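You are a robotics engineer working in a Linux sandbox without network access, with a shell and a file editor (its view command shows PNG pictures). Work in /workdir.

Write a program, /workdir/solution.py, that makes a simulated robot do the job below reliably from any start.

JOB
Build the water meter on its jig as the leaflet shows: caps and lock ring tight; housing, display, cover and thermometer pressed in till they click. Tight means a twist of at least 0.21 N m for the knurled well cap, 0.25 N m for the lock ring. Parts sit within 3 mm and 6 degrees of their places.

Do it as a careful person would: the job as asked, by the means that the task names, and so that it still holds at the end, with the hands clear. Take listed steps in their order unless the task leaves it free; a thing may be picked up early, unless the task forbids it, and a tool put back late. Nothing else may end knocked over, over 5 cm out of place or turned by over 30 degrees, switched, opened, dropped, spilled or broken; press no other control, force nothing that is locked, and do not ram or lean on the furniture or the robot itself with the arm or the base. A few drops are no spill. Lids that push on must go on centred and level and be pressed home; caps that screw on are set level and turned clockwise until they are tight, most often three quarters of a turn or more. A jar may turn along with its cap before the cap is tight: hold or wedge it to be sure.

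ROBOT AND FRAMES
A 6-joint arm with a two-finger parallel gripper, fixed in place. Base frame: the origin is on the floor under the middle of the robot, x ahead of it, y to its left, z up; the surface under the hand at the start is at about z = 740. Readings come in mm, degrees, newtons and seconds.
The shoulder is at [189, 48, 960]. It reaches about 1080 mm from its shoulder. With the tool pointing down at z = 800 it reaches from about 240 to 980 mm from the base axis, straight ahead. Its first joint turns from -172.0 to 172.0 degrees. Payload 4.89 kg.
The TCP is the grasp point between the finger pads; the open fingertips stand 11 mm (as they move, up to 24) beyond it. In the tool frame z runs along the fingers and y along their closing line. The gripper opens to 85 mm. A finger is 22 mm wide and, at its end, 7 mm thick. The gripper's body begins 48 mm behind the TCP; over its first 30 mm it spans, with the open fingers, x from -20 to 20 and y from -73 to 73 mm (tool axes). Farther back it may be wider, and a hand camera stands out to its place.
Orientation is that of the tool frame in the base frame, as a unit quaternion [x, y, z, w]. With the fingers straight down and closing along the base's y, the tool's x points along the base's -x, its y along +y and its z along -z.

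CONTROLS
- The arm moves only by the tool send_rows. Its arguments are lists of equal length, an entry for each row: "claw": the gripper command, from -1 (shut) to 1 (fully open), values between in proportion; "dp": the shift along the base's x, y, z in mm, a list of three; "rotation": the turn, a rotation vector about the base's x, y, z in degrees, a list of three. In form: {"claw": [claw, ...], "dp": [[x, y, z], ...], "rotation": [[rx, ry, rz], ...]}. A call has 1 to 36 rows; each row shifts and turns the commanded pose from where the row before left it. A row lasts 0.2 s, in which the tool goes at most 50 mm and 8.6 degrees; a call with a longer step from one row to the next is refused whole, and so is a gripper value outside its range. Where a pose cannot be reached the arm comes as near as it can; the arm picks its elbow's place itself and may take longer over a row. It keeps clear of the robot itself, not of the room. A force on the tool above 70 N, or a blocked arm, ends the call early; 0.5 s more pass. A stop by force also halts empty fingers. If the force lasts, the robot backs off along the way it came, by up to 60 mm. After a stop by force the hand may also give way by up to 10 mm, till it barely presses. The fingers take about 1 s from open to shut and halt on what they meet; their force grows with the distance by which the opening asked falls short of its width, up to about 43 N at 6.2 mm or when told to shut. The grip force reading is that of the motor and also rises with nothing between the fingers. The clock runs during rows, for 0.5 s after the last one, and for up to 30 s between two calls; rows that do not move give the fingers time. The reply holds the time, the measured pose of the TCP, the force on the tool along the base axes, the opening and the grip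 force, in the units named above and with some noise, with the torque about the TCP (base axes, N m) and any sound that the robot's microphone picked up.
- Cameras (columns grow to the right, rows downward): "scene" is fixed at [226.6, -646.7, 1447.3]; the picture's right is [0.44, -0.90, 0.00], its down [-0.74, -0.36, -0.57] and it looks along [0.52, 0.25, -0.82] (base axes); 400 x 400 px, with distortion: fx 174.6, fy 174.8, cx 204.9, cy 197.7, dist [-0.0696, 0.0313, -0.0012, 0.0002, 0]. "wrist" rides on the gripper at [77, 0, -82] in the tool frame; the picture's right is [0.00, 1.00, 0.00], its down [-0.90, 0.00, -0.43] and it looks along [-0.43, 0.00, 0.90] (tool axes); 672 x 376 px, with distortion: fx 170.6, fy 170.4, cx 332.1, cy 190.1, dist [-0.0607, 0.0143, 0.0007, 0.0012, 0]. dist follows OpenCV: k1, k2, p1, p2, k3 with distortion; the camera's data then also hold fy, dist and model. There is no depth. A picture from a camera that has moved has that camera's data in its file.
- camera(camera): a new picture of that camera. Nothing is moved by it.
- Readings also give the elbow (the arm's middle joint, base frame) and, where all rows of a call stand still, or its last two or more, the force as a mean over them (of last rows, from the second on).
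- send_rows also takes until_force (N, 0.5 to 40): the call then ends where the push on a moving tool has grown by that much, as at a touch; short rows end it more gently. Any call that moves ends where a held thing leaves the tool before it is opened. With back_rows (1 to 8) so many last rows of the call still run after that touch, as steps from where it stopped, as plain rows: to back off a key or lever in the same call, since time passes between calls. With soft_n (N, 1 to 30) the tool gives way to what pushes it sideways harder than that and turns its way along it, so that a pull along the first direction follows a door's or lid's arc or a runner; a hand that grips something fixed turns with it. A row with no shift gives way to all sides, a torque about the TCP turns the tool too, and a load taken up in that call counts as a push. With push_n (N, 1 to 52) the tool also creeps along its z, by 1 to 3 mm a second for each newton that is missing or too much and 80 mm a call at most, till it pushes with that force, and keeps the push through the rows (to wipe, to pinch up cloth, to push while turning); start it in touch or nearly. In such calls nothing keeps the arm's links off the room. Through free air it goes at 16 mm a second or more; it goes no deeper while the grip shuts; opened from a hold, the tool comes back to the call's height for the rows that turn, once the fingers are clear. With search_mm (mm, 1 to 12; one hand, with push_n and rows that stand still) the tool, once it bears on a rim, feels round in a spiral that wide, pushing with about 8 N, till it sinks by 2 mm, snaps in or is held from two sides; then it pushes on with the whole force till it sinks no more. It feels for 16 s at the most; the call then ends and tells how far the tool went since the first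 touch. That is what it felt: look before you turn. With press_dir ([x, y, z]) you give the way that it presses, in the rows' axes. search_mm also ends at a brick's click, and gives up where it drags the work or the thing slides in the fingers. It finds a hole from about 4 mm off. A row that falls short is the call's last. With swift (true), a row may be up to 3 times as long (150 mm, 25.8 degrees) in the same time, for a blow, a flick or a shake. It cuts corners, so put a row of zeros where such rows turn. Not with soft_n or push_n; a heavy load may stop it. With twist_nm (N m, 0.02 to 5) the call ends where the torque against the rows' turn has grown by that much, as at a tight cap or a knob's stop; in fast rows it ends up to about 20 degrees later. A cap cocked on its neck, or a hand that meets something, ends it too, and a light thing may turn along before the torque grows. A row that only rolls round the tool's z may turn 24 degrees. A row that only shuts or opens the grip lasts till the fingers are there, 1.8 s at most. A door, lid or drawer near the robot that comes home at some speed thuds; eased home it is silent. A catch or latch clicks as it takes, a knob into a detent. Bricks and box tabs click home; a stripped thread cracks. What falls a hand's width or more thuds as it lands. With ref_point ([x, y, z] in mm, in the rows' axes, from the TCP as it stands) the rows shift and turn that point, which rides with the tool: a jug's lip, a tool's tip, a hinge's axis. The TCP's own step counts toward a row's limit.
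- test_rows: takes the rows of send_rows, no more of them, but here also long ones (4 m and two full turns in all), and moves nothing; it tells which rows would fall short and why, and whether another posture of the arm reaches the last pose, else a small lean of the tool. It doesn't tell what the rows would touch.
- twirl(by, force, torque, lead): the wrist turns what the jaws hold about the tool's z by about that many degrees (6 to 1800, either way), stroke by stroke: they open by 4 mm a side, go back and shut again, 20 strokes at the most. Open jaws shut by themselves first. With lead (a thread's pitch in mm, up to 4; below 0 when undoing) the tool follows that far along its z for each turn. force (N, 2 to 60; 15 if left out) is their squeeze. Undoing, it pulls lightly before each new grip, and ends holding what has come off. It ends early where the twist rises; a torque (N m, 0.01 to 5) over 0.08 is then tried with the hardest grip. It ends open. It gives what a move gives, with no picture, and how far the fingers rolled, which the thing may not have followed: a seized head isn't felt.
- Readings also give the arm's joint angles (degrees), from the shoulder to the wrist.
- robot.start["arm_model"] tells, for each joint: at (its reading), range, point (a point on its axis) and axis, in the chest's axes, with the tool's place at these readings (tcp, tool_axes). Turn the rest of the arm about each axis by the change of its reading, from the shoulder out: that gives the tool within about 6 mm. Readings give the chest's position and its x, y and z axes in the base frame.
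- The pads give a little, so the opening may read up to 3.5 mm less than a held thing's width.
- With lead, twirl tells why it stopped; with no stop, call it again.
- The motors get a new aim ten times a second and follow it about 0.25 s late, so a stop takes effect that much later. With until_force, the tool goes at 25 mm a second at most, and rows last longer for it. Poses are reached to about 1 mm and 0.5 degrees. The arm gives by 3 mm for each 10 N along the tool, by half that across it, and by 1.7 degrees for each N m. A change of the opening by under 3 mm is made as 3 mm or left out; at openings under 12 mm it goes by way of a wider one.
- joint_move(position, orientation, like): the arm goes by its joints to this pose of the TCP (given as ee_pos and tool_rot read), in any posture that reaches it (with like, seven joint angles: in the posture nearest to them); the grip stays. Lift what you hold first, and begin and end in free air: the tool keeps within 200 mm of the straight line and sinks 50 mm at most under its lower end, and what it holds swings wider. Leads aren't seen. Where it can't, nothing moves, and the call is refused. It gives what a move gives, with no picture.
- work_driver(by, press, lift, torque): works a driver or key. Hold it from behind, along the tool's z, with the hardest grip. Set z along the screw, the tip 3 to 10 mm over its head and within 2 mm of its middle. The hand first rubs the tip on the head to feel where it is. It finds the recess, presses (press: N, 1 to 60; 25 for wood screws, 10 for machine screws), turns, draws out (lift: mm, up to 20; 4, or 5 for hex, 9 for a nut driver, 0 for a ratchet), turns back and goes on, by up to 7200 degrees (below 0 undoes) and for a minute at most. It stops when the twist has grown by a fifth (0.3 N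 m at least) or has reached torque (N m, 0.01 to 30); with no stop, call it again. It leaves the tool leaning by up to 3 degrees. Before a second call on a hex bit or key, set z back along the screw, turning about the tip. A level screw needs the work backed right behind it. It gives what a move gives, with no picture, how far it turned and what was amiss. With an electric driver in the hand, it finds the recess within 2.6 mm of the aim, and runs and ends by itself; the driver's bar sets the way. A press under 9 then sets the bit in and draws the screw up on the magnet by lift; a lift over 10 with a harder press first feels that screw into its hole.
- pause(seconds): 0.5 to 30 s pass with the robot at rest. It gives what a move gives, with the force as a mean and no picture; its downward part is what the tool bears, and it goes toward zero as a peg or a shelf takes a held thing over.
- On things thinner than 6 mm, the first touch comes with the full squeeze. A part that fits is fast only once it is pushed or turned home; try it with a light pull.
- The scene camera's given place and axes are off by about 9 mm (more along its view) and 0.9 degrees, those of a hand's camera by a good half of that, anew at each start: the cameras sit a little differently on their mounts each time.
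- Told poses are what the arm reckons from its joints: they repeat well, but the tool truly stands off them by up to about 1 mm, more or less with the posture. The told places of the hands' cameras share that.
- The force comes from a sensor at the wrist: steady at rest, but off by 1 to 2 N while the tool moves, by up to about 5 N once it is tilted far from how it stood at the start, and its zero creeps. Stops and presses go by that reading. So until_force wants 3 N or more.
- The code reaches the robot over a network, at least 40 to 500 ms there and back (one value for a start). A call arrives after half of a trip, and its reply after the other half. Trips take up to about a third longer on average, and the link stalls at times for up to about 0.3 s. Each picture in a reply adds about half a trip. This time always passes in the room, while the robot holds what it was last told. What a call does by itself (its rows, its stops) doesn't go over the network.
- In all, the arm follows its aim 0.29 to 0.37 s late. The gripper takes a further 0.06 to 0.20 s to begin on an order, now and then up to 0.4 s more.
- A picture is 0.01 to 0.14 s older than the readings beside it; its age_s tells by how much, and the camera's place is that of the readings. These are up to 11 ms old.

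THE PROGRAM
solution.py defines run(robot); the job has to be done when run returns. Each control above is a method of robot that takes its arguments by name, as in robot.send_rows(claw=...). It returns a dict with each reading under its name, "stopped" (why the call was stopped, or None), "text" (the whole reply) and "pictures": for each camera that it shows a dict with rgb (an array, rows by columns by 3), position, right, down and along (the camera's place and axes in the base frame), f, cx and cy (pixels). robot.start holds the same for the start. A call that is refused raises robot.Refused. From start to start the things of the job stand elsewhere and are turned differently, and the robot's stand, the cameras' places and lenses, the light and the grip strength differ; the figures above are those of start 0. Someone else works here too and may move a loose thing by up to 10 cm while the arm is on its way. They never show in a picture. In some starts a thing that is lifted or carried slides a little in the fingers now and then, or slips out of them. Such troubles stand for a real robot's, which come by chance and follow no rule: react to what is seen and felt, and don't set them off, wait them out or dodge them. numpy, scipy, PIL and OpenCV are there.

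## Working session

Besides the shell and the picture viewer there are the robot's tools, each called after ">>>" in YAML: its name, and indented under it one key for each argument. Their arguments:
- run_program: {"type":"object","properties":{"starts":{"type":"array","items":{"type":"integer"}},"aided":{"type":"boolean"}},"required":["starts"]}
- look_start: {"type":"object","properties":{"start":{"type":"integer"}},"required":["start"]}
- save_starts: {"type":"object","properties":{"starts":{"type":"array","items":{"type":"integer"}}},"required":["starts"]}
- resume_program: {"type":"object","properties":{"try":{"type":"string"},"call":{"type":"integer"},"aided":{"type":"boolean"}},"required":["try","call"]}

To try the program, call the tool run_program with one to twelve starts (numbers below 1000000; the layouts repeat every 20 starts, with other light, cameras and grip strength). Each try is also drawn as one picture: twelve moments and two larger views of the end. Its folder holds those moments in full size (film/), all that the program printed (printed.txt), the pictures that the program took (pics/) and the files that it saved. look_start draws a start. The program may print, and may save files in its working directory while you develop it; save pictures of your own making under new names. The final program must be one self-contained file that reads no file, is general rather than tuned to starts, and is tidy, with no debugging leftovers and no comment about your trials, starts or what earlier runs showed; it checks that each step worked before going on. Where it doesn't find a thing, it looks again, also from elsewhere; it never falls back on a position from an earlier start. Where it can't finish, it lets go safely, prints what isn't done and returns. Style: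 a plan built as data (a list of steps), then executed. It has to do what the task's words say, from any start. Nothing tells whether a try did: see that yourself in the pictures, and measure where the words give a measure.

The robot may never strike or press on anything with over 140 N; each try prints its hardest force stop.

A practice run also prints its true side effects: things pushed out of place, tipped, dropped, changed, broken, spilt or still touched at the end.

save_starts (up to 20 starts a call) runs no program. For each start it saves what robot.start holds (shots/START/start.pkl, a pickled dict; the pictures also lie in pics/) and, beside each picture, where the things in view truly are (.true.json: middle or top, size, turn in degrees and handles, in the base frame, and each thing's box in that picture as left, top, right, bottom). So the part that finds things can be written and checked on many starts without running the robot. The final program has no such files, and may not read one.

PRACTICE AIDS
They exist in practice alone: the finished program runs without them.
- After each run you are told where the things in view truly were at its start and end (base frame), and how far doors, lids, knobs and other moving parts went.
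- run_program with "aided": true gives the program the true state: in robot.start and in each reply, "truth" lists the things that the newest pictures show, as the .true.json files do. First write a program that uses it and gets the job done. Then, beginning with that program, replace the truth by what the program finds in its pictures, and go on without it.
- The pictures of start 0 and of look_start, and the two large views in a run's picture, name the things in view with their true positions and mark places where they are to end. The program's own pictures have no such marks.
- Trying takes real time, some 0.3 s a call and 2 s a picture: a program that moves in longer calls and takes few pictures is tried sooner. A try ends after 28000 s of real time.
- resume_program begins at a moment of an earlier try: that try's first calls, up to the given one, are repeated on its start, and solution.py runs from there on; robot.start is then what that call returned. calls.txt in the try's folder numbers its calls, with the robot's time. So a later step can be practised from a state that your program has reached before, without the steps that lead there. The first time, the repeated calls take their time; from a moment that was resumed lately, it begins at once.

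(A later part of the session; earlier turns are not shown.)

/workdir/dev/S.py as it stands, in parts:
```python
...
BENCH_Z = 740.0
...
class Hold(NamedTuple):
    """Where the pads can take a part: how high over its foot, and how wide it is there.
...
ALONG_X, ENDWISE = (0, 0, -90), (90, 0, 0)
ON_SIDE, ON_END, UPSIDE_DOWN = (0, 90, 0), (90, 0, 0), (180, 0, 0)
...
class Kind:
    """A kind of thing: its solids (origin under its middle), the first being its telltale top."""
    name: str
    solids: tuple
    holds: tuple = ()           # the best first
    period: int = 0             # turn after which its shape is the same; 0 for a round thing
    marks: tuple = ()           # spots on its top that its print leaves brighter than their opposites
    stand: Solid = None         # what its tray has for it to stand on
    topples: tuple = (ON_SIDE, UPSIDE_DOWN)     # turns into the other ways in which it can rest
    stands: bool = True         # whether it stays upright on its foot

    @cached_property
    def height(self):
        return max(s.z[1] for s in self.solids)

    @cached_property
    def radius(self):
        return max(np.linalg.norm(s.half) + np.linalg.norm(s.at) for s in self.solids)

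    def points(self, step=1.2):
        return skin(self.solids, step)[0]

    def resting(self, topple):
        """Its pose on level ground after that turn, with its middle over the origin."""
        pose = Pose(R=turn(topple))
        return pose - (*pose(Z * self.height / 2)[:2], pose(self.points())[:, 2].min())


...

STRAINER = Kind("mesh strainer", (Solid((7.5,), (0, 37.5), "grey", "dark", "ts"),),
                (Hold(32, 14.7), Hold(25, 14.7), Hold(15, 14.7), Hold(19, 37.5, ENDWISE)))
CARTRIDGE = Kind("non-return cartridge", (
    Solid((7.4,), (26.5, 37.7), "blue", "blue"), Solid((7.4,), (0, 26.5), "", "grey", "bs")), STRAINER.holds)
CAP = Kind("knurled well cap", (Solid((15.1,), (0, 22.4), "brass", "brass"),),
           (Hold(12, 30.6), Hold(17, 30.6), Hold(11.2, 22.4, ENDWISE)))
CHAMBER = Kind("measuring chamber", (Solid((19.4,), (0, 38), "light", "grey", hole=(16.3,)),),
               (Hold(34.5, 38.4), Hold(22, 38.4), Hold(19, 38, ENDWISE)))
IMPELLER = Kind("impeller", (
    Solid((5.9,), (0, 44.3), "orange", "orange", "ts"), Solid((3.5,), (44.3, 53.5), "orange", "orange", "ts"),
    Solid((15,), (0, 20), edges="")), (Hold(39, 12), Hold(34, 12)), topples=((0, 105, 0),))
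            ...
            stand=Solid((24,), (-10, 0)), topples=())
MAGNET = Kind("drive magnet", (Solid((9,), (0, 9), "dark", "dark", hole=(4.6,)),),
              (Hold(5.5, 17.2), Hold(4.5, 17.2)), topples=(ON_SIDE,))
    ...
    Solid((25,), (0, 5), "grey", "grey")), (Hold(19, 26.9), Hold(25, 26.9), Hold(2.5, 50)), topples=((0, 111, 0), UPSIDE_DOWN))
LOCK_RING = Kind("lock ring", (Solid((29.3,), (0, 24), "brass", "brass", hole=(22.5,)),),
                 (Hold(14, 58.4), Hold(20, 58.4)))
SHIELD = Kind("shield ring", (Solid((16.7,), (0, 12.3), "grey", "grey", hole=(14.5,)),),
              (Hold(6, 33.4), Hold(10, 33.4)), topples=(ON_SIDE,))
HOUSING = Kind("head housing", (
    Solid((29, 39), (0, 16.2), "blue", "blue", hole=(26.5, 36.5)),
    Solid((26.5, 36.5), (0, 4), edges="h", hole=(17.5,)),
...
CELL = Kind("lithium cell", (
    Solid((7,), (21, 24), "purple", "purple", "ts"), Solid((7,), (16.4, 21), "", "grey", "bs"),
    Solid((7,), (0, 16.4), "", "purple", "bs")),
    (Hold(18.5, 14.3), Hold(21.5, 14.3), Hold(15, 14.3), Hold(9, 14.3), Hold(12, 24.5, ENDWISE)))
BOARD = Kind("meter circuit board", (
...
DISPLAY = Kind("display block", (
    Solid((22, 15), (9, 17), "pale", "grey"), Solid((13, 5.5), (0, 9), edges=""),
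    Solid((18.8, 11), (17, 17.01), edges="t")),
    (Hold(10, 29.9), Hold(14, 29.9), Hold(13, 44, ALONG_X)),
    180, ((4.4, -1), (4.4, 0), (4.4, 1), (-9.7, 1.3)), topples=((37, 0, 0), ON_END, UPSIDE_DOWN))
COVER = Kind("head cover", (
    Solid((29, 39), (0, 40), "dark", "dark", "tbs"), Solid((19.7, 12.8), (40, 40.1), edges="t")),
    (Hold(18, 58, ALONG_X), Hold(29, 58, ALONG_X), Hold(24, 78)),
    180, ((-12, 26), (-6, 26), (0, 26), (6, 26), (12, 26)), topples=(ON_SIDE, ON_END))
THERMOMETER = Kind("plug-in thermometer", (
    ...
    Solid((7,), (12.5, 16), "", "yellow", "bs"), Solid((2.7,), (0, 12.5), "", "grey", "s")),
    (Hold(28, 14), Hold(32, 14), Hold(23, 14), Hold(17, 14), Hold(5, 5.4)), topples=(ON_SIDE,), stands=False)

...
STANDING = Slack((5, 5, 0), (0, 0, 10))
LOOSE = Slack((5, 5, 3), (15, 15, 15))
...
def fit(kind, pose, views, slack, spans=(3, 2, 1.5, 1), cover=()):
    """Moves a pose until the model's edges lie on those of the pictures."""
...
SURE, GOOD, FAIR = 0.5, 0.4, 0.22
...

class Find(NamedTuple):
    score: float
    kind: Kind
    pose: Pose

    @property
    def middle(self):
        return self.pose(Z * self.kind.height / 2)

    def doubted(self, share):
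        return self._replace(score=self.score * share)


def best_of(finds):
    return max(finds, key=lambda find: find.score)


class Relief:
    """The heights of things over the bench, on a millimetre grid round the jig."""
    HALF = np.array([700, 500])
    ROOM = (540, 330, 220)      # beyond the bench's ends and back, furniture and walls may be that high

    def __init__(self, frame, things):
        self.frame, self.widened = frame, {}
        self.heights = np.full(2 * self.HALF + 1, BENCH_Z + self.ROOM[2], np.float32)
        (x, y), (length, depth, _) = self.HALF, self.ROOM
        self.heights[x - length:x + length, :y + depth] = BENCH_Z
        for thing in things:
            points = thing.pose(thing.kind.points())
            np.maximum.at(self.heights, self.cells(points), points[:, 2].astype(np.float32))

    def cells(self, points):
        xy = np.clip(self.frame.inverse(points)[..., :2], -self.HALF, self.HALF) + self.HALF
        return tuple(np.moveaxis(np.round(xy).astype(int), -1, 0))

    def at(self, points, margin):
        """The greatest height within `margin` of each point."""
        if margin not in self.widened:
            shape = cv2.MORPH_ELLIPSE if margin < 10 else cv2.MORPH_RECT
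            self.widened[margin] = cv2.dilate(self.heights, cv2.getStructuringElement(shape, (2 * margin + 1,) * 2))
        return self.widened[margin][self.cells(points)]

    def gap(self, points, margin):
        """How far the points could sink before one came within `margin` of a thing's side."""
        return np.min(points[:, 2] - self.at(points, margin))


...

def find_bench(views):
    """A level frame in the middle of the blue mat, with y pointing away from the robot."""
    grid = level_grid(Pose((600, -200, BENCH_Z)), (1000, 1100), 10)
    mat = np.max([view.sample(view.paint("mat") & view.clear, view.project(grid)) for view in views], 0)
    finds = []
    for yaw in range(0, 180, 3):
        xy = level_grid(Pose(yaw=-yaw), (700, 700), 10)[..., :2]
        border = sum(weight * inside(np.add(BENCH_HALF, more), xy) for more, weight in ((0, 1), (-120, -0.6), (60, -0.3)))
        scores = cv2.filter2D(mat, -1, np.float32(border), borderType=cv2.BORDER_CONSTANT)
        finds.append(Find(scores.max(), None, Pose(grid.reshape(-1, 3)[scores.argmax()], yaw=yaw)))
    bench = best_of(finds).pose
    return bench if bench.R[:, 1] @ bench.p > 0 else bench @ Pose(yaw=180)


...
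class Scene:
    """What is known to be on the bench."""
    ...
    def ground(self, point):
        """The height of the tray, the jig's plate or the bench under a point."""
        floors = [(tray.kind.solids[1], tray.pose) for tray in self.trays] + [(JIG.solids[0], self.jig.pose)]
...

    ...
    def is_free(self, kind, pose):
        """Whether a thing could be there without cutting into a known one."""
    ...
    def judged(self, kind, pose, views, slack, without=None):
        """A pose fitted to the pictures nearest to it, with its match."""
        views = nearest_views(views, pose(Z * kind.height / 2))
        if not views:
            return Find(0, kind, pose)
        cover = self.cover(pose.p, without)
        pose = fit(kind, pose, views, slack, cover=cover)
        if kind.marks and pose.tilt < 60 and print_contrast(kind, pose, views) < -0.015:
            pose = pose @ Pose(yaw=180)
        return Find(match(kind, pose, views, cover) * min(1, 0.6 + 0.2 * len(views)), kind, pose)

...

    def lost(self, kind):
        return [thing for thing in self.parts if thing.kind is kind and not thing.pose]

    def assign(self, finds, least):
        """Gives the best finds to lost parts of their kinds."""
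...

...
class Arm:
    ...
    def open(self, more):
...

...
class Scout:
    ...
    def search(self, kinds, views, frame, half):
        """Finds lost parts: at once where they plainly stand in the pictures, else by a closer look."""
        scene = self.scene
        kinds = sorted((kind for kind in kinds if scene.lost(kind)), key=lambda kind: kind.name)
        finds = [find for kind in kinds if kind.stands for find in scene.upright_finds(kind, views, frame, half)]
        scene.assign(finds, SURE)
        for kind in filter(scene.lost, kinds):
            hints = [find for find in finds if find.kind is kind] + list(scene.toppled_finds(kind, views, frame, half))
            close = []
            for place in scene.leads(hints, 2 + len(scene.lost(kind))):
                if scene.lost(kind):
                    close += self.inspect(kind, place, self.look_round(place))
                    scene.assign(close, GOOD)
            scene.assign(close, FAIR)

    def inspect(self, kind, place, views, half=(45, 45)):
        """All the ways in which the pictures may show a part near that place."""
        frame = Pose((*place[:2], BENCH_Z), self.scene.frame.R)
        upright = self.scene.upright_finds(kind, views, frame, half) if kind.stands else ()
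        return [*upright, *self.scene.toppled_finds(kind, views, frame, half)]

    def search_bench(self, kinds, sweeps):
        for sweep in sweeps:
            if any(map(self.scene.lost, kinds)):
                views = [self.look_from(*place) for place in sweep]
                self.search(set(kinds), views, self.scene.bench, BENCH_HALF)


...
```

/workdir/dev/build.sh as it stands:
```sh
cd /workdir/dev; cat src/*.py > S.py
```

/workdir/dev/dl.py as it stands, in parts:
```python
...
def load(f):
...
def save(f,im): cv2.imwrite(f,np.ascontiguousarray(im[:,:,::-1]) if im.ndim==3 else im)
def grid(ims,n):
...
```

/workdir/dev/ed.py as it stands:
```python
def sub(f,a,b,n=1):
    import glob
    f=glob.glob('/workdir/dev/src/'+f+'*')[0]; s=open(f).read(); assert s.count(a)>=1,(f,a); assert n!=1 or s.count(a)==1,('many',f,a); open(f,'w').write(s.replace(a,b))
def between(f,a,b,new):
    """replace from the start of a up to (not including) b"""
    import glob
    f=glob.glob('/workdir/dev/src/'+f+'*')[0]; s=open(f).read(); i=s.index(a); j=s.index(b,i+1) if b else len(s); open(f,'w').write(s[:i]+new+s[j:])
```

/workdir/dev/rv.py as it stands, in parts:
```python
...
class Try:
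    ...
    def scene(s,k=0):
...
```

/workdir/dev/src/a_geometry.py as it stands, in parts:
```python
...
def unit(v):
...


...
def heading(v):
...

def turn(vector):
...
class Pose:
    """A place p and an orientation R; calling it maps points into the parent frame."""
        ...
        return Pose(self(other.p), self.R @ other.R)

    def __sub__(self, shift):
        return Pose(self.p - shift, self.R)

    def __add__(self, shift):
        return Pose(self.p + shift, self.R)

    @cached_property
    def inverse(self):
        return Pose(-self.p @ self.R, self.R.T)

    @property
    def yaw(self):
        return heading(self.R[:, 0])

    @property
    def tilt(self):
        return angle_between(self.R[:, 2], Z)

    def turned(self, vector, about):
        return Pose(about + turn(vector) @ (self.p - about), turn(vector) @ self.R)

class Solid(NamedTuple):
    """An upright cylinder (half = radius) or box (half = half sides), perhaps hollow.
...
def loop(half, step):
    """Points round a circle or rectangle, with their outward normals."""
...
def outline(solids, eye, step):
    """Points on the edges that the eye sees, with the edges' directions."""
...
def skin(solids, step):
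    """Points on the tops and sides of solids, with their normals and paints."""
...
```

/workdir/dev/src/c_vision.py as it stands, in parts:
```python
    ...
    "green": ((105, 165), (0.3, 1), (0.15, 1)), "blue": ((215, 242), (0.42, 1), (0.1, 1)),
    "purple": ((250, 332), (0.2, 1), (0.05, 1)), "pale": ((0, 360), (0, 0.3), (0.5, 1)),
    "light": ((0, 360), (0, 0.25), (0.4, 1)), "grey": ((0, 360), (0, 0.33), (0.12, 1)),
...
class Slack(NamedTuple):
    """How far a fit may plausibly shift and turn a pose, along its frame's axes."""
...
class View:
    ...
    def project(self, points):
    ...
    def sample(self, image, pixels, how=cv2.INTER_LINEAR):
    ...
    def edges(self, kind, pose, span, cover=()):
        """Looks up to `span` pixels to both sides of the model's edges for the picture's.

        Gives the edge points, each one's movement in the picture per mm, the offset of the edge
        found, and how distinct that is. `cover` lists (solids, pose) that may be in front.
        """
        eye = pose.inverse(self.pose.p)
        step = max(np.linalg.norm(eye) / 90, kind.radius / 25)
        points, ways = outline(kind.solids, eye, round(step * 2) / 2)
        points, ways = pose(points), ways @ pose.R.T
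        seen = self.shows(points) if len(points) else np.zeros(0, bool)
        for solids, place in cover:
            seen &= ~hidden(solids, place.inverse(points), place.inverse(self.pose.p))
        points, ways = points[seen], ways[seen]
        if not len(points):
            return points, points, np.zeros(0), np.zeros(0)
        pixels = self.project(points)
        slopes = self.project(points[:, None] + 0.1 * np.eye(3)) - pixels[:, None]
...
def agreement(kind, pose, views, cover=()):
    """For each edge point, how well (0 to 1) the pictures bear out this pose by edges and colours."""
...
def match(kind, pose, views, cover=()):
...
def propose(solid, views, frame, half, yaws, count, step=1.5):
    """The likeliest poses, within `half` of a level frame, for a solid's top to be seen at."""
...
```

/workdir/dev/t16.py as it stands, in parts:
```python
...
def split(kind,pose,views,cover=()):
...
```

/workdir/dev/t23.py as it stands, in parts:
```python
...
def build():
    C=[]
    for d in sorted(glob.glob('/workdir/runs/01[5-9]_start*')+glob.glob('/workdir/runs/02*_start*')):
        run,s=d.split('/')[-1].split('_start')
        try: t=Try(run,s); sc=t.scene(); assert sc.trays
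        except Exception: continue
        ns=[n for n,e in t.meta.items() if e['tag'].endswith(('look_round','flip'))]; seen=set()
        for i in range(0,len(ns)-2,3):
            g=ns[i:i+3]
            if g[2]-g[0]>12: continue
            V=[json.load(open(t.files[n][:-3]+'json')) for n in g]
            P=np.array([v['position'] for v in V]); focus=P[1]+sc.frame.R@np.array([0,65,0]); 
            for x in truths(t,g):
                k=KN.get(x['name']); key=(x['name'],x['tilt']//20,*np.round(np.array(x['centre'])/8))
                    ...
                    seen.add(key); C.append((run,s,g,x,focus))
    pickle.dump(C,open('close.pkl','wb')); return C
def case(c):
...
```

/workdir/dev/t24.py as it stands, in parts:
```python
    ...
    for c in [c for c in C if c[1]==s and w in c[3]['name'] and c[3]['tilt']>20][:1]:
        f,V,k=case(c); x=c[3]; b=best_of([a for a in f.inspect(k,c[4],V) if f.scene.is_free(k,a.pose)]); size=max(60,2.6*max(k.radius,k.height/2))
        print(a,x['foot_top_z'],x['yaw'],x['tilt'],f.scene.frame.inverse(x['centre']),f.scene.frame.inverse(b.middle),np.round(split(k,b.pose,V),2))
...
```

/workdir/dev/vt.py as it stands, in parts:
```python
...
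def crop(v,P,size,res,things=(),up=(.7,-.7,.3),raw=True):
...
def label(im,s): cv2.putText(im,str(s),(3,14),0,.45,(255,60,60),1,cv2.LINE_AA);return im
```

View /workdir/dev/a.png

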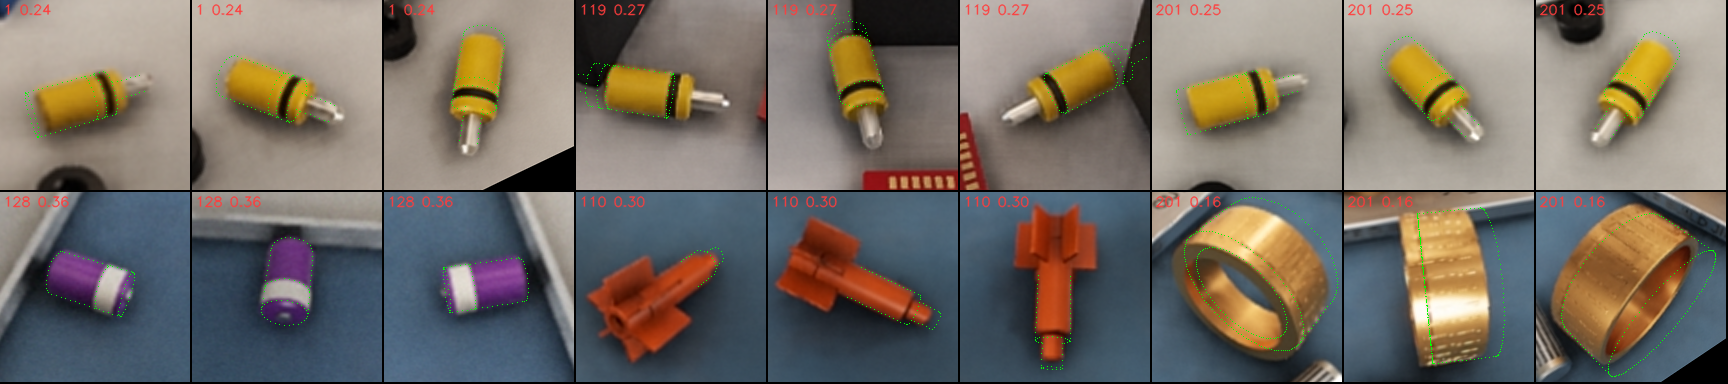

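```bash
cd /workdir/dev; cat > p2.py <<'EOF'
from ed import *
between('b_','STRAINER = Kind','CARTRIDGE = Kind','''STRAINER = Kind("mesh strainer", (Solid((7.5,), (0, 37.5), "grey", "grey"),),
                (Hold(32, 14.7), Hold(25, 14.7), Hold(15, 14.7), Hold(19, 37.5, ENDWISE)), topples=(ON_SIDE,))
''')
sub('b_','''Solid((7.4,), (0, 26.5), "", "grey", "bs")), STRAINER.holds)''','''Solid((7.4,), (0, 26.5), "", "grey", "bs")), STRAINER.holds)''')
between('b_','CAP = Kind','IMPELLER = Kind','''CAP = Kind("knurled well cap", (
    Solid((15.1,), (0, 22.4), "brass", "brass"), Solid((15,), (0, 1), edges="u", hole=(11.7,))),
    (Hold(12, 30.6), Hold(17, 30.6), Hold(11.2, 22.4, ENDWISE)))
CHAMBER = Kind("measuring chamber", (Solid((19.4,), (0, 38), "light", "grey", "tbshu", (16.3,)),),
               (Hold(34.5, 38.4), Hold(22, 38.4), Hold(19, 38, ENDWISE)), slots=11)
''')
sub('b_','''Solid((9,), (0, 9), "dark", "dark", hole=(4.6,))''','''Solid((9,), (0, 9), "dark", "dark", "tbshu", (4.6,))''')
between('b_','LOCK_RING = Kind','HOUSING = Kind','''LOCK_RING = Kind("lock ring", (
    Solid((29.3,), (0, 24), "brass", "brass", hole=(22.5,)), Solid((29,), (0, 1), edges="u", hole=(26,))),
    (Hold(14, 58.4), Hold(20, 58.4), Hold(12, 24, ENDWISE)))
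SHIELD = Kind("shield ring", (Solid((16.7,), (0, 12.3), "grey", "grey", "tbshu", (14.5,)),),
              (Hold(6, 33.4), Hold(10, 33.4)), topples=(ON_SIDE,))
''')
sub('b_','''Hold(9, 14.3), Hold(12, 24.5, ENDWISE)))''','''Hold(9, 14.3), Hold(12, 24.5, ENDWISE)), topples=(ON_SIDE,))''')
sub('b_','''Solid((13, 5.5), (0, 9), edges=""),''','''Solid((13, 5.5), (0, 9), "", "dark", "b"),''')
sub('b_','''    Solid((29, 39), (0, 40), "dark", "dark", "tbs"), Solid((19.7, 12.8), (40, 40.1), edges="t")),''','''    Solid((29, 39), (38, 40), "dark", "dark", "thu", (19.7, 12.8)), Solid((19.7, 12.8), (38.5, 39.5), edges=""),
    Solid((29, 39), (0, 38), "", "dark", "bs", (26.5, 36.5))),''')
sub('b_','''(6, 26), (12, 26)), topples=(ON_SIDE, ON_END))''','''(6, 26), (12, 26)), topples=(ON_SIDE, ON_END, UPSIDE_DOWN))''')
sub('b_','''Hold(5, 5.4)), topples=(ON_SIDE,), stands=False)''','''Hold(5, 5.4)), stands=False)''')
sub('b_','''    stand: Solid = None  ''','''    slots: float = 0            # the height of dark slots round its wall, if they alone tell its ends apart
    stand: Solid = None  ''')
sub('b_','''    def points(self, step=1.2):''','''    @cached_property
    def bulk(self):
        """Its painted solids, but for the small ones."""
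        sizes = {s: np.prod(s.half * 2) ** (1 / len(s.half)) * (s.z[1] - s.z[0]) for s in self.solids if s.side}
        return [solid for solid, size in sizes.items() if size > 0.35 * max(sizes.values())]

    def points(self, step=1.2):''')
between('d_','class Find(','def best_of','''class Find(NamedTuple):
    score: float                # how well the pictures bear it out on average
    kind: Kind
    pose: Pose
    weight: float = 0           # the sum of what speaks for it and against it

    @property
    def middle(self):
        return self.pose(Z * self.kind.height / 2)

    def doubted(self, share):
        return self._replace(score=self.score * share, weight=self.weight - (1 - share) * abs(self.weight))


''')
sub('d_','''def find_bench(''','''def slot_contrast(kind, pose, views):
    """Positive where the slots in a part's wall lie as this pose has them, negative where reversed."""
    rim, normals = loop(kind.solids[0].half, 1)
    total = 0
    for view, (sign, z) in product(views, ((1, kind.slots), (-1, kind.height - kind.slots))):
        facing = normals @ unit(pose.inverse(view.pose.p) - Z * kind.height / 2) > 0.3
        brightness = view.sample(view.rgb, view.project(pose(rim + Z * z))).mean(1)
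        total += sign * np.abs(brightness - np.roll(brightness, 1))[facing].sum()
    return total


def find_bench(''')
between('d_','''        return Find(match(kind, pose, views, cover) * min''','    def lost(','''        if kind.slots and pose.tilt > 45 and slot_contrast(kind, pose, views) < 0:
            pose = pose @ kind.end_for_end
        marks = agreement(kind, pose, views, cover)
        return Find(marks.mean() * min(1, 0.6 + 0.2 * len(views)), kind, pose, np.sum(marks - FAIR))

    def upright_finds(self, kind, views, frame, half):
        for stand in {0, -kind.stand.z[0] if kind.stand else 0}:
            for seed in propose(kind.solids[0], views, frame + Z * (stand or 3), half,
                                np.arange(0, kind.period or 1, 5), 6):
                seed.p[2] = BENCH_Z + stand if stand else self.ground(seed.p)
                find = self.judged(kind, seed, views, STANDING)
                yield find
                if FAIR / 2 < find.score < (1 if kind.period else SURE):
                    leaning = self.judged(kind, find.pose, views, LOOSE)
                    if leaning.pose.tilt > 3:
                        yield leaning.doubted(0.92 if kind.period else 0.75)

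    def toppled_finds(self, kind, views, frame, half):
        for topple, solid in product(kind.topples, kind.bulk):
            resting = kind.resting(topple)
            points = resting(skin((solid,), 1.2)[0])
            low, high = points.min(0), points.max(0)
            middle, is_round = (low + high) / 2, topple == UPSIDE_DOWN and not kind.period
            shadow = Solid(tuple((high - low)[:2 - is_round] / 2), (0, high[2] if is_round else middle[2]), solid.side)
            for seed in propose(shadow, views, frame + 3 * Z, half, np.arange(0, 1 if is_round else 180, 10), 5):
                seed.p[2] = self.ground(seed.p)
                for yaw in (0, 180)[:2 - is_round]:
                    pose = seed @ Pose(yaw=yaw) @ (resting - middle * (1, 1, 0))
                    yield self.judged(kind, pose, views, STANDING).doubted(0.85)

    def polished(self, find, views):
        """Fits a toppled part anew from a little aside, as long as that helps, and lets it lean."""
        kind, find = find.kind, self.judged(find.kind, find.pose, views, STANDING)
        for _ in range(4):
            along = turn(Z * heading(find.pose.R[:, 2]))
            poses = [find.pose + along @ shift for shift in (3 * X, -3 * X, 6 * X, -6 * X, 5 * Y, -5 * Y)]
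            poses += [find.pose.turned(Z * angle, find.middle) for angle in (-15, 15, 180)]
            better = weightiest(self.judged(kind, pose, views, STANDING) for pose in poses)
            if better.weight < find.weight + 1:
                break
            find = better
        return self.judged(kind, find.pose, views, Slack((3, 3, 1.5), (5, 5, 8))).doubted(0.85)

    def inspect(self, kind, place, views):
        """How the part lies at each spot near that place where close pictures may show one."""
        frame, half = Pose((*place[:2], BENCH_Z), self.frame.R), (45, 45)
        finds = list(self.upright_finds(kind, views, frame, half)) if kind.stands else []
        toppled = sorted(self.toppled_finds(kind, views, frame, half), key=lambda find: -find.score)
        finds += [self.polished(find, views) for find in toppled[:4]]
        if UPSIDE_DOWN in kind.topples:
            finds += [self.judged(kind, find.pose @ kind.end_for_end, views, STANDING)
                      for find in finds if find.score > FAIR and not 1 < find.pose.tilt < 160]
        finds = [find for find in finds if self.is_free(kind, find.pose)]
        return [find for find in finds if find is weightiest(
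            rival for rival in finds if np.linalg.norm(rival.middle - find.middle) < 13)]

''')
sub('d_','''class Relief:''','''def weightiest(finds):
    return max(finds, key=lambda find: find.weight)


class Relief:''')
sub('b_','''    def points(self, step=1.2):''','''    @cached_property
    def end_for_end(self):
        return Pose(Z * self.height, turn(UPSIDE_DOWN))

    def points(self, step=1.2):''')
between('g_','    def inspect(','    def search_bench','')
sub('g_','self.inspect(','self.scene.inspect(',3)
sub('g_','close += self.scene.inspect','close += scene.inspect')
sub('g_','scene.assign(self.scene.inspect(kind, place, views), GOOD)','scene.assign(scene.inspect(kind, place, views), GOOD)')
sub('b_','''    180, ((4.4, -1)''','''    180, ((4.4, -1)''')
EOF
python3 p2.py; sh build.sh; sed -i 's/f\.inspect(/f.scene.inspect(/' t23.py t24.py; timeout 570 python3 t23.py odd
```

```text
015 0 thermometer true t 90 -> t 92 d 0.9 s0.46 rival 0.25 7.5s 
015 0 thermometer true t 90 -> t 90 d 1.3 s0.53 rival 0.00 7.5s 
015 1 thermometer true t 90 -> t 92 d 1.5 s0.49 rival 0.27 14.6s 
016 100 ed well cap true t180 -> t177 d 1.3 s0.49 rival 0.00 5.8s 
016 100 ed well cap true t180 -> t178 d 1.1 s0.47 rival 0.00 9.5s 
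016 106 thermometer true t 90 -> t 89 d 0.7 s0.49 rival 0.00 8.0s 
016 109 thermometer true t 90 -> t 91 d 1.6 s0.56 rival 0.27 10.5s 
016 110 impeller    true t107 -> t109 d 1.8 s0.58 rival 0.03 5.9s 
016 110 impeller    true t107 -> t108 d 2.0 s0.56 rival 0.03 5.7s 
016 116 thermometer true t 90 -> t 91 d 0.8 s0.50 rival 0.00 12.5s 
016 118 splay block true t 37 -> t 37 d 0.5 s0.47 rival 0.18 14.2s 
016 118 thermometer true t 90 -> t 91 d 0.4 s0.50 rival 0.00 8.4s 
016 119 splay block true t 37 -> t 36 d 1.2 s0.60 rival 0.19 13.8s 
016 119 thermometer true t 90 -> t 91 d 0.7 s0.52 rival 0.29 8.4s 
017 122 thermometer true t 90 -> t 91 d 0.8 s0.52 rival 0.30 9.5s 
017 128 ithium cell true t 90 -> t 85 d 2.1 s0.38 rival 0.02 2.9s 
017 128 thermometer true t 90 -> t 87 d 1.0 s0.45 rival 0.24 11.9s 
017 128 ithium cell true t 90 -> t 84 d 2.5 s0.34 rival 0.03 2.9s 
017 130 thermometer true t 90 -> t 90 d 1.0 s0.53 rival 0.00 13.4s 
017 133 thermometer true t 90 -> t 89 d 1.0 s0.48 rival 0.28 9.5s 
017 133 thermometer true t 90 -> t 90 d 0.7 s0.52 rival 0.23 9.9s 
017 139 splay block true t 37 -> t 37 d 1.0 s0.60 rival 0.18 13.5s 
017 139 thermometer true t 90 -> t 92 d 0.8 s0.48 rival 0.27 8.5s 
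017 201 thermometer true t 90 -> t 92 d 1.7 s0.51 rival 0.29 11.8s 
017 201 sh strainer true t 90 -> t 90 d 1.9 s0.46 rival 0.11 12.9s 
017 201 sh strainer true t 90 -> t 90 d 0.5 s0.45 rival 0.14 9.1s 
017 201 lock ring   true t 90 -> t 90 d 1.0 s0.52 rival 0.07 20.0s 
017 203 thermometer true t 90 -> t 91 d 1.9 s0.49 rival 0.09 4.6s 
017 211 splay block true t 90 -> t 90 d 8.2 s0.39 rival 0.08 11.4s BAD
017 211 ed well cap true t 90 -> t 91 d 1.5 s0.43 rival 0.02 16.0s 
017 211 ed well cap true t180 -> t178 d 1.7 s0.50 rival 0.00 6.5s 
017 212 thermometer true t 90 -> t 88 d 1.8 s0.52 rival 0.00 7.9s 
017 212 head cover  true t 90 -> t 90 d14.4 s0.24 rival 0.20 21.2s BAD
017 212 head cover  true t180 -> t180 d 1.1 s0.57 rival 0.31 13.0s 
017 212 ithium cell true t 90 -> t 90 d 2.0 s0.33 rival 0.05 4.0s 
```

View /workdir/dev/a.png

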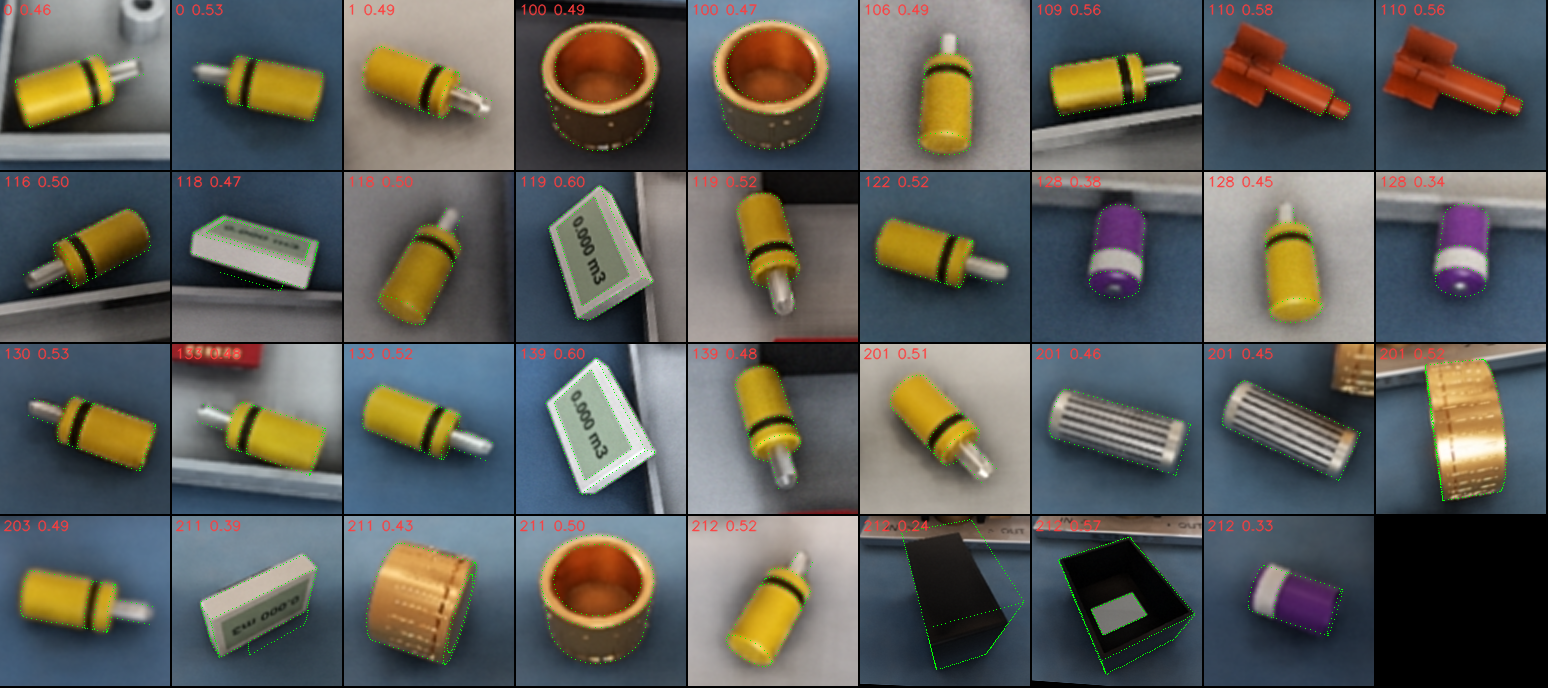

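```bash
cd /workdir/dev; cat > p3.py <<'EOF'
from ed import *
between('d_','''            along = turn(Z * heading(find.pose.R[:, 2]))''','''            better = ''','''            along, side = (turn(Z * heading(find.pose.R[:, 2])) @ way for way in (X, Y))
            shifts = (3 * along, max(6, kind.radius / 4) * along, max(5, kind.radius / 4) * side)
            poses = [find.pose + sign * shift for shift, sign in product(shifts, (1, -1))]
            poses += [find.pose.turned(Z * angle, find.middle) for angle in (-15, 15, 180)]
            poses += [find.pose.turned(Z * 180, find.pose(Z * np.mean(kind.bulk[0].z)))]
''')
EOF
python3 p3.py; sh build.sh; python3 t23.py odd display cover; cat > t25.py <<'EOF'
from t23 import *
import dataclasses
C=[c for c in pickle.load(open('close.pkl','rb')) if 'cell' in c[3]['name']]
print(len(C),[(c[1],c[3]['tilt']) for c in C])
L=[]
for c in sorted(C,key=lambda c:-c[3]['tilt'])[:8]:
    f,V,k=case(c); b=min(f.scene.inspect(k,c[4],V),key=lambda a:np.linalg.norm(a.middle-c[3]['centre'])); 
    if b.pose.tilt>45:
        b=b._replace(pose=Pose((*b.middle[:2],c[3]['centre'][2]-7),yaw=heading(b.pose.R[:,2]))@k.resting(ON_SIDE))
    L.append((V,b.pose))
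def mk(r,b,lo,hi,top): return dataclasses.replace(CELL,solids=(Solid((r,),(hi,top),'purple','purple','ts'),Solid((r,),(lo,hi),'','grey','tbs'),Solid((r,),(b,lo),'','purple','bs')))
def val(p):
    k=mk(*p); return np.array([match(k,fit(k,P,V,STANDING,(2,1.5,1)),V) for V,P in L])
p=[7,0,16.4,21,24]; best=val(p); print(p,best.round(2))
for it in range(2):
  for i in range(5):
    for d in(-.3,.3,-.6,.6) if i else (-.15,.15):
        q=list(p); q[i]=round(q[i]+d,2); v=val(q)
        if v.mean()>best.mean(): p,best=q,v
  print(p,best.round(2))
EOF
python3 t25.py
```

```text
016 118 splay block true t 37 -> t 37 d 0.5 s0.47 rival 0.20 17.5s 
016 119 splay block true t 37 -> t 36 d 1.2 s0.60 rival 0.19 14.4s 
017 139 splay block true t 37 -> t 37 d 1.0 s0.60 rival 0.18 16.6s 
017 211 splay block true t 90 -> t 90 d 8.2 s0.39 rival 0.08 15.0s BAD
017 212 head cover  true t 90 -> t 90 d14.4 s0.24 rival 0.22 18.8s BAD
017 212 head cover  true t180 -> t180 d 1.1 s0.57 rival 0.31 16.8s 
27 [('0', 0), ('1', 0), ('1', 0), ('106', 0), ('106', 0), ('108', 0), ('113', 0), ('116', 0), ('116', 0), ('117', 0), ('117', 0), ('118', 0), ('119', 0), ('122', 0), ('122', 0), ('128', 90), ('128', 90), ('128', 0), ('133', 0), ('137', 0), ('139', 0), ('201', 0), ('203', 0), ('203', 0), ('211', 0), ('212', 0), ('212', 90)]
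[7, 0, 16.4, 21, 24] [0.3 0.3 0.3 0.4 0.4 0.4 0.4 0.4]
[7.15, 0.9, 16.1, 21.9, 23.1] [0.4 0.4 0.5 0.5 0.5 0.6 0.6 0.5]
[7.15, 1.2, 16.1, 22.8, 22.5] [0.5 0.5 0.6 0.6 0.5 0.6 0.6 0.5]
```

```bash
cd /workdir/dev; timeout 570 python3 t23.py up | awk '{printf "%s; ", $0} END{print ""}' | sed 's/ true t  0 -> t//g; s/  */ /g' | cut -c1-4000
```

```text
015 0 rive magnet 0 d 1.5 s0.49 rival 0.15 8.3s ; 015 0 ead housing 0 d 1.5 s0.52 rival 0.16 16.3s ; 015 0 ithium cell 0 d 1.2 s0.44 rival 0.00 6.9s ; 015 1 rive magnet 0 d 1.1 s0.49 rival 0.25 8.6s ; 015 1 ead housing 0 d 1.2 s0.55 rival 0.16 20.2s ; 015 1 ithium cell 0 d 1.3 s0.44 rival 0.04 10.7s ; 015 1 ithium cell 0 d 1.4 s0.48 rival 0.03 9.6s ; 016 100 ead housing 0 d 0.9 s0.69 rival 0.20 20.7s ; 016 106 ead housing 0 d 1.1 s0.56 rival 0.14 26.6s ; 016 106 impeller 0 d 0.8 s0.60 rival 0.13 12.3s ; 016 106 ithium cell 0 d 1.3 s0.45 rival 0.02 4.2s ; 016 106 ithium cell 0 d 1.5 s0.38 rival 0.02 3.0s ; 016 108 ead housing 0 d 0.7 s0.62 rival 0.19 21.2s ; 016 108 ithium cell 0 d 1.0 s0.52 rival 0.00 5.7s ; 016 109 ed well cap 1 d 0.6 s0.71 rival 0.00 10.7s ; 016 110 ead housing 0 d 0.5 s0.59 rival 0.18 24.4s ; 016 113 ithium cell 0 d 1.6 s0.57 rival 0.03 13.3s ; 016 113 n cartridge 0 d 1.1 s0.56 rival 0.15 10.9s ; 016 113 ed well cap180 d 1.2 s0.45 rival 0.00 5.2s BAD; 016 116 ithium cell 0 d 1.2 s0.47 rival 0.03 4.5s ; 016 116 ithium cell 0 d 1.2 s0.51 rival 0.02 3.9s ; 016 117 ead housing 0 d 1.6 s0.69 rival 0.18 23.7s ; 016 117 ithium cell 0 d38.2 s0.48 rival 0.37 12.7s BAD; 016 117 ithium cell 0 d 2.0 s0.48 rival 0.37 13.7s ; 016 118 rive magnet 0 d 0.6 s0.40 rival 0.18 8.7s ; 016 118 ead housing 0 d 0.7 s0.52 rival 0.15 19.8s ; 016 118 impeller 0 d 0.5 s0.51 rival 0.11 7.0s ; 016 118 ithium cell 0 d 1.2 s0.47 rival 0.03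 4.4s ; 016 118 shield ring 0 d 0.6 s0.66 rival 0.17 22.2s ; 016 119 ead housing 0 d 1.1 s0.68 rival 0.18 28.9s ; 016 119 ithium cell 0 d 1.3 s0.56 rival 0.00 6.5s ; 016 119 ed well cap 2 d 1.1 s0.70 rival 0.00 8.6s ; 017 122 rive magnet 0 d 0.6 s0.42 rival 0.14 10.2s ; 017 122 ead housing 0 d 1.3 s0.59 rival 0.15 26.0s ; 017 122 ithium cell 0 d 1.2 s0.44 rival 0.08 10.5s ; 017 122 ithium cell 0 d 1.1 s0.47 rival 0.03 5.2s ; 017 126 ead housing 0 d 1.2 s0.60 rival 0.14 25.9s ; 017 126 sh strainer 0 d 0.9 s0.55 rival 0.22 10.5s ; 017 128 rive magnet 0 d 0.8 s0.45 rival 0.00 14.4s ; 017 128 ead housing 0 d 0.8 s0.48 rival 0.16 26.2s ; 017 128 ed well cap 1 d 1.4 s0.61 rival 0.00 7.5s ; 017 128 ithium cell 0 d 1.0 s0.40 rival 0.02 5.5s ; 017 133 ithium cell 0 d 1.2 s0.45 rival 0.02 6.8s ; 017 133 n cartridge 1 d 1.8 s0.70 rival 0.16 7.0s ; 
```

```bash
cd /workdir/dev; cat > p4.py <<'EOF'
from ed import *
between('b_','CELL = Kind','    (Hold(18.5, 14.3)','''CELL = Kind("lithium cell", (
    Solid((7.15,), (21.8, 23.2), "purple", "purple", "t", (2.6,)), Solid((7.15,), (16.1, 21.8), "", "grey", "bs"),
    Solid((7.15,), (1, 16.1), "", "purple", "bs"), Solid((2.6,), (0, 25), edges="")),
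''')
EOF
python3 p4.py; sh build.sh; cat > t24.py <<'EOF'
"""show cases: t24.py start:kindword ..."""
from t23 import *
C=pickle.load(open('close.pkl','rb')); ims=[]
for a in sys.argv[1:]:
    s,w,*i=a.split(':')
    c=[c for c in C if c[1]==s and w in c[3]['name']][int(i[0]) if i else 0]
    f,V,k=case(c); x=c[3]; b=best_of([a for a in f.scene.inspect(k,c[4],V) if f.scene.is_free(k,a.pose)]); size=max(60,2.6*max(k.radius,k.height/2))
    print(a,x['foot_top_z'],x['yaw'],x['tilt'],f.scene.frame.inverse(x['centre']),f.scene.frame.inverse(b.middle),np.round(split(k,b.pose,V),2),b.weight)
    ims+=[label(crop(v,x['centre'],size,size/190,[(k,b.pose)],up=Z),f'{s} {b.score:.2f}') for v in V]
dl.save('a.png',dl.grid(ims,9 if len(ims)>6 else 6))
EOF
python3 t24.py 113:cap 211:display 212:cover
```

```text
113:cap [744.0, 766.0] -124.0 0 [-312.5  -76.2   15. ] [-311.8  -75.3   15.2] [0.5 0.6 1. ] 158.52252727721265
211:display [740.0, 770.0] 75.0 90 [  -0.1 -139.7   15. ] [   3.4 -147.1   15.7] [0.5 0.7 0.9] 171.28031979385068
212:cover [740.0, 798.0] -115.0 90 [  -2.6 -140.4   29. ] [   1.9 -149.4   39.3] [0.3 0.4 0.9] 39.832419811337594
```

View /workdir/dev/a.png

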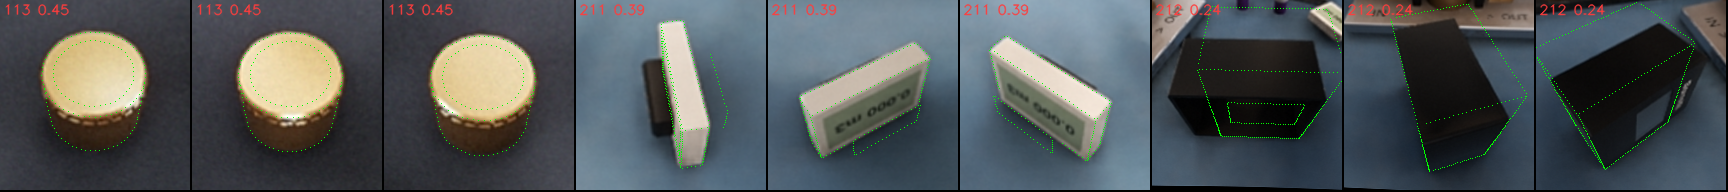

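```bash
cd /workdir/dev; cat > t26.py <<'EOF'
from t23 import *
C=pickle.load(open('close.pkl','rb'))
for a in sys.argv[1:]:
    s,w,*i=a.split(':')
    c=[c for c in C if c[1]==s and w in c[3]['name']][int(i[0]) if i else 0]
    f,V,k=case(c); x=c[3]; log=[]; j=Scene.judged
    def jj(s,*a,**k): r=j(s,*a,**k); log.append(r); return r
    Scene.judged=jj; f.scene.inspect(k,c[4],V); Scene.judged=j; seen=set(); print(a)
    for r in sorted(log,key=lambda r:-r.weight):
        key=(round(r.pose.tilt/30),*np.round((r.middle-x['centre'])/4))
        if key not in seen and len(seen)<5: seen.add(key); print('  ',f'{r.score:.2f} w{r.weight:.0f} t{r.pose.tilt:.0f}',r.middle-x['centre'],f.scene.is_free(k,r.pose),len(agreement(k,r.pose,V)))
EOF
python3 t26.py 113:cap 211:display 212:cover
```

```text
113:cap
   0.48 w183 t178 [ 0.1 -1.   0.7] True 700
   0.68 w145 t2 [ 0.1 -1.1  0.7] True 313
   0.22 w-1 t91 [1.7 2.7 5.3] True 619
   0.16 w-26 t90 [2.  1.9 4.1] True 453
   0.16 w-26 t89 [ 2.1 -0.7  4. ] True 406
211:display
   0.46 w202 t90 [-7.7  2.8  0.7] True 829
   0.35 w95 t90 [0.9 0.4 0. ] True 704
   0.26 w37 t90 [-8.7 -3.1  0. ] True 829
   0.27 w31 t174 [ 2.8 -0.9 -5.7] True 586
   0.24 w15 t90 [-5.4 10.2  0. ] True 734
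212:cover
   0.33 w94 t90 [-9.4  3.2 10. ] True 841
   0.26 w32 t1 [-4.2 -9.2 -7.1] True 850
   0.26 w26 t90 [21.8 32.4 -0.3] True 605
   0.24 w19 t90 [ 1.  -1.8 10. ] True 841
   0.00 w-0 t180 [-12.   19.9  -9. ] True 1
```

```bash
cd /workdir/dev; cat > p5.py <<'EOF'
from ed import *
sub('c_','''        eye = pose.inverse(self.pose.p)
        step = max(np.linalg.norm(eye) / 90, kind.radius / 25)
        points, ways = outline(kind.solids, eye, round(step * 2) / 2)
''','''        points, ways = outline(kind.solids, pose.inverse(self.pose.p), max(1.5, kind.radius / 25))
''')
sub('c_','"pale": ((0, 360), (0, 0.3), (0.5, 1))','"pale": ((0, 360), (0, 0.3), (0.38, 1))')
sub('d_','np.sum(marks - FAIR)','np.sum(marks - 0.27)')
sub('d_','''            shadow = Solid(tuple((high - low)[:2 - is_round] / 2), (0, high[2] if is_round else middle[2]), solid.side)
''','''            widest = high[2] if is_round or kind.period and topple[0] % 90 == 0 else middle[2]
            shadow = Solid(tuple((high - low)[:2 - is_round] / 2), (0, widest), solid.side)
''')
between('d_','''        finds += [self.polished(find, views) for find in toppled[:4]]''','''        finds = [find for find in finds if self.is_free''','''        finds += [self.polished(find, views) for find in toppled[:4]]
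        for find in finds[:] if UPSIDE_DOWN in kind.topples else ():
            if find.score > FAIR and abs(find.pose.R[2, 2]) > 0.98:
                spot = Pose((*find.middle[:2], self.ground(find.middle)), yaw=find.pose.yaw)
                poses = [spot @ kind.end_for_end] + [spot] * kind.stands
                finds += [self.judged(kind, pose, views, STANDING) for pose in poses]
''')
EOF
python3 p5.py; sh build.sh; python3 t26.py 113:cap 211:display 212:cover 100:cap 212:cover:1;  timeout 500 python3 t23.py up cap cell lock chamber bell cartr| awk '{printf "%s; ", $0} END{print ""}' | sed 's/ true t  0 -> t//g; s/  */ /g' | cut -c1-4000
```

```text
113:cap
   0.63 w114 t0 [ 0.1 -1.2  0.2] True 313
   0.48 w97 t179 [ 0.1 -1.1  0.7] True 470
   0.19 w-39 t90 [1.  2.2 4.1] True 456
   0.17 w-39 t90 [0.7 1.9 4.1] True 404
   0.15 w-50 t90 [ 2.2 -1.5  4.1] True 405
211:display
   0.55 w195 t90 [0.8 0.5 0.5] True 704
   0.42 w97 t90 [-7.6  2.7  0. ] True 637
   0.32 w36 t90 [-0.6 -5.1  0. ] True 707
   0.30 w24 t90 [2.8 7.5 0. ] True 705
   0.30 w18 t90 [2.7 0.5 0. ] True 680
212:cover
   0.66 w313 t90 [-0.6 -1.1  0. ] True 810
   0.50 w186 t90 [-2.2 -0.4 -0. ] True 810
   0.40 w107 t90 [ 9.  -5.7  0. ] True 813
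   0.37 w78 t90 [-11.4   4.   -0. ] True 756
   0.28 w6 t90 [  6.6 -25.7  -0. ] True 677
100:cap
   0.57 w133 t177 [-0.6  1.   0.7] True 470
   0.57 w86 t0 [-0.5  1.2  0.2] True 318
   0.27 w-0 t180 [-3.6  0.2  0.2] True 471
   0.26 w-4 t87 [-2.3  0.1  3.8] True 351
   0.25 w-10 t180 [-0.2 -2.8  0.2] True 476
212:cover:1
   0.58 w266 t180 [-0.2 -1.1  0.2] True 859
   0.43 w137 t0 [-0.3 -1.1  0.1] True 873
   0.39 w102 t180 [ 2.4 -1.8  0. ] True 862
   0.33 w52 t180 [ 7. -3.  0.] True 862
   0.32 w45 t180 [13.  -4.5 -0. ] True 865
015 0 ithium cell 0 d 0.8 s0.59 rival 0.00 15.3s ; 015 1 ithium cell 0 d 0.7 s0.54 rival 0.00 13.0s ; 015 1 ithium cell 0 d 1.0 s0.64 rival 0.03 10.2s ; 016 106 ithium cell 0 d 0.8 s0.61 rival 0.03 9.3s ; 016 106 ithium cell 0 d 1.0 s0.52 rival 0.02 14.5s ; 016 108 ithium cell 0 d 0.6 s0.65 rival 0.00 11.6s ; 016 109 ed well cap 0 d 0.4 s0.66 rival 0.00 7.9s ; 016 113 ithium cell 0 d 1.4 s0.73 rival 0.00 13.9s ; 016 113 n cartridge 0 d 1.1 s0.55 rival 0.15 8.3s ; 016 113 ed well cap 0 d 1.2 s0.63 rival 0.00 5.6s ; 016 116 ithium cell 0 d 1.1 s0.58 rival 0.06 6.4s ; 016 116 ithium cell 0 d 0.9 s0.66 rival 0.02 11.2s ; 016 117 ithium cell 0 d38.3 s0.60 rival 0.48 9.2s BAD; 016 117 ithium cell 0 d 1.9 s0.60 rival 0.48 9.4s ; 016 118 ithium cell 0 d 0.8 s0.63 rival 0.03 9.9s ; 016 119 ithium cell 0 d 1.0 s0.70 rival 0.00 8.3s ; 016 119 ed well cap 0 d 1.0 s0.68 rival 0.00 7.7s ; 017 122 ithium cell 0 d 0.9 s0.58 rival 0.02 9.8s ; 017 122 ithium cell 0 d 0.8 s0.56 rival 0.06 13.1s ; 017 128 ed well cap 0 d 0.6 s0.50 rival 0.00 5.4s ; 017 128 ithium cell 0 d 0.6 s0.48 rival 0.02 11.2s ; 017 133 ithium cell 0 d 0.6 s0.60 rival 0.04 7.1s ; 017 133 n cartridge 0 d 0.9 s0.56 rival 0.16 9.3s ; 017 137 ithium cell 0 d 0.6 s0.68 rival 0.00 19.4s ; 017 139 ithium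 cell 0 d 0.9 s0.40 rival 0.01 13.9s ; 017 139 ed well cap 0 d 0.5 s0.63 rival 0.00 7.9s ; 017 201 ithium cell 0 d 1.1 s0.65 rival 0.00 11.8s ; 017 203 ithium cell 0 d 0.9 s0.63 rival 0.04 13.1s ; 017 203 ithium cell 0 d 1.5 s0.59 rival 0.06 8.0s ; 017 211 ithium cell 0 d 1.6 s0.58 rival 0.04 9.1s ; 017 212 ithium cell 0 d43.6 s0.60 rival 0.58 9.6s BAD; 
```

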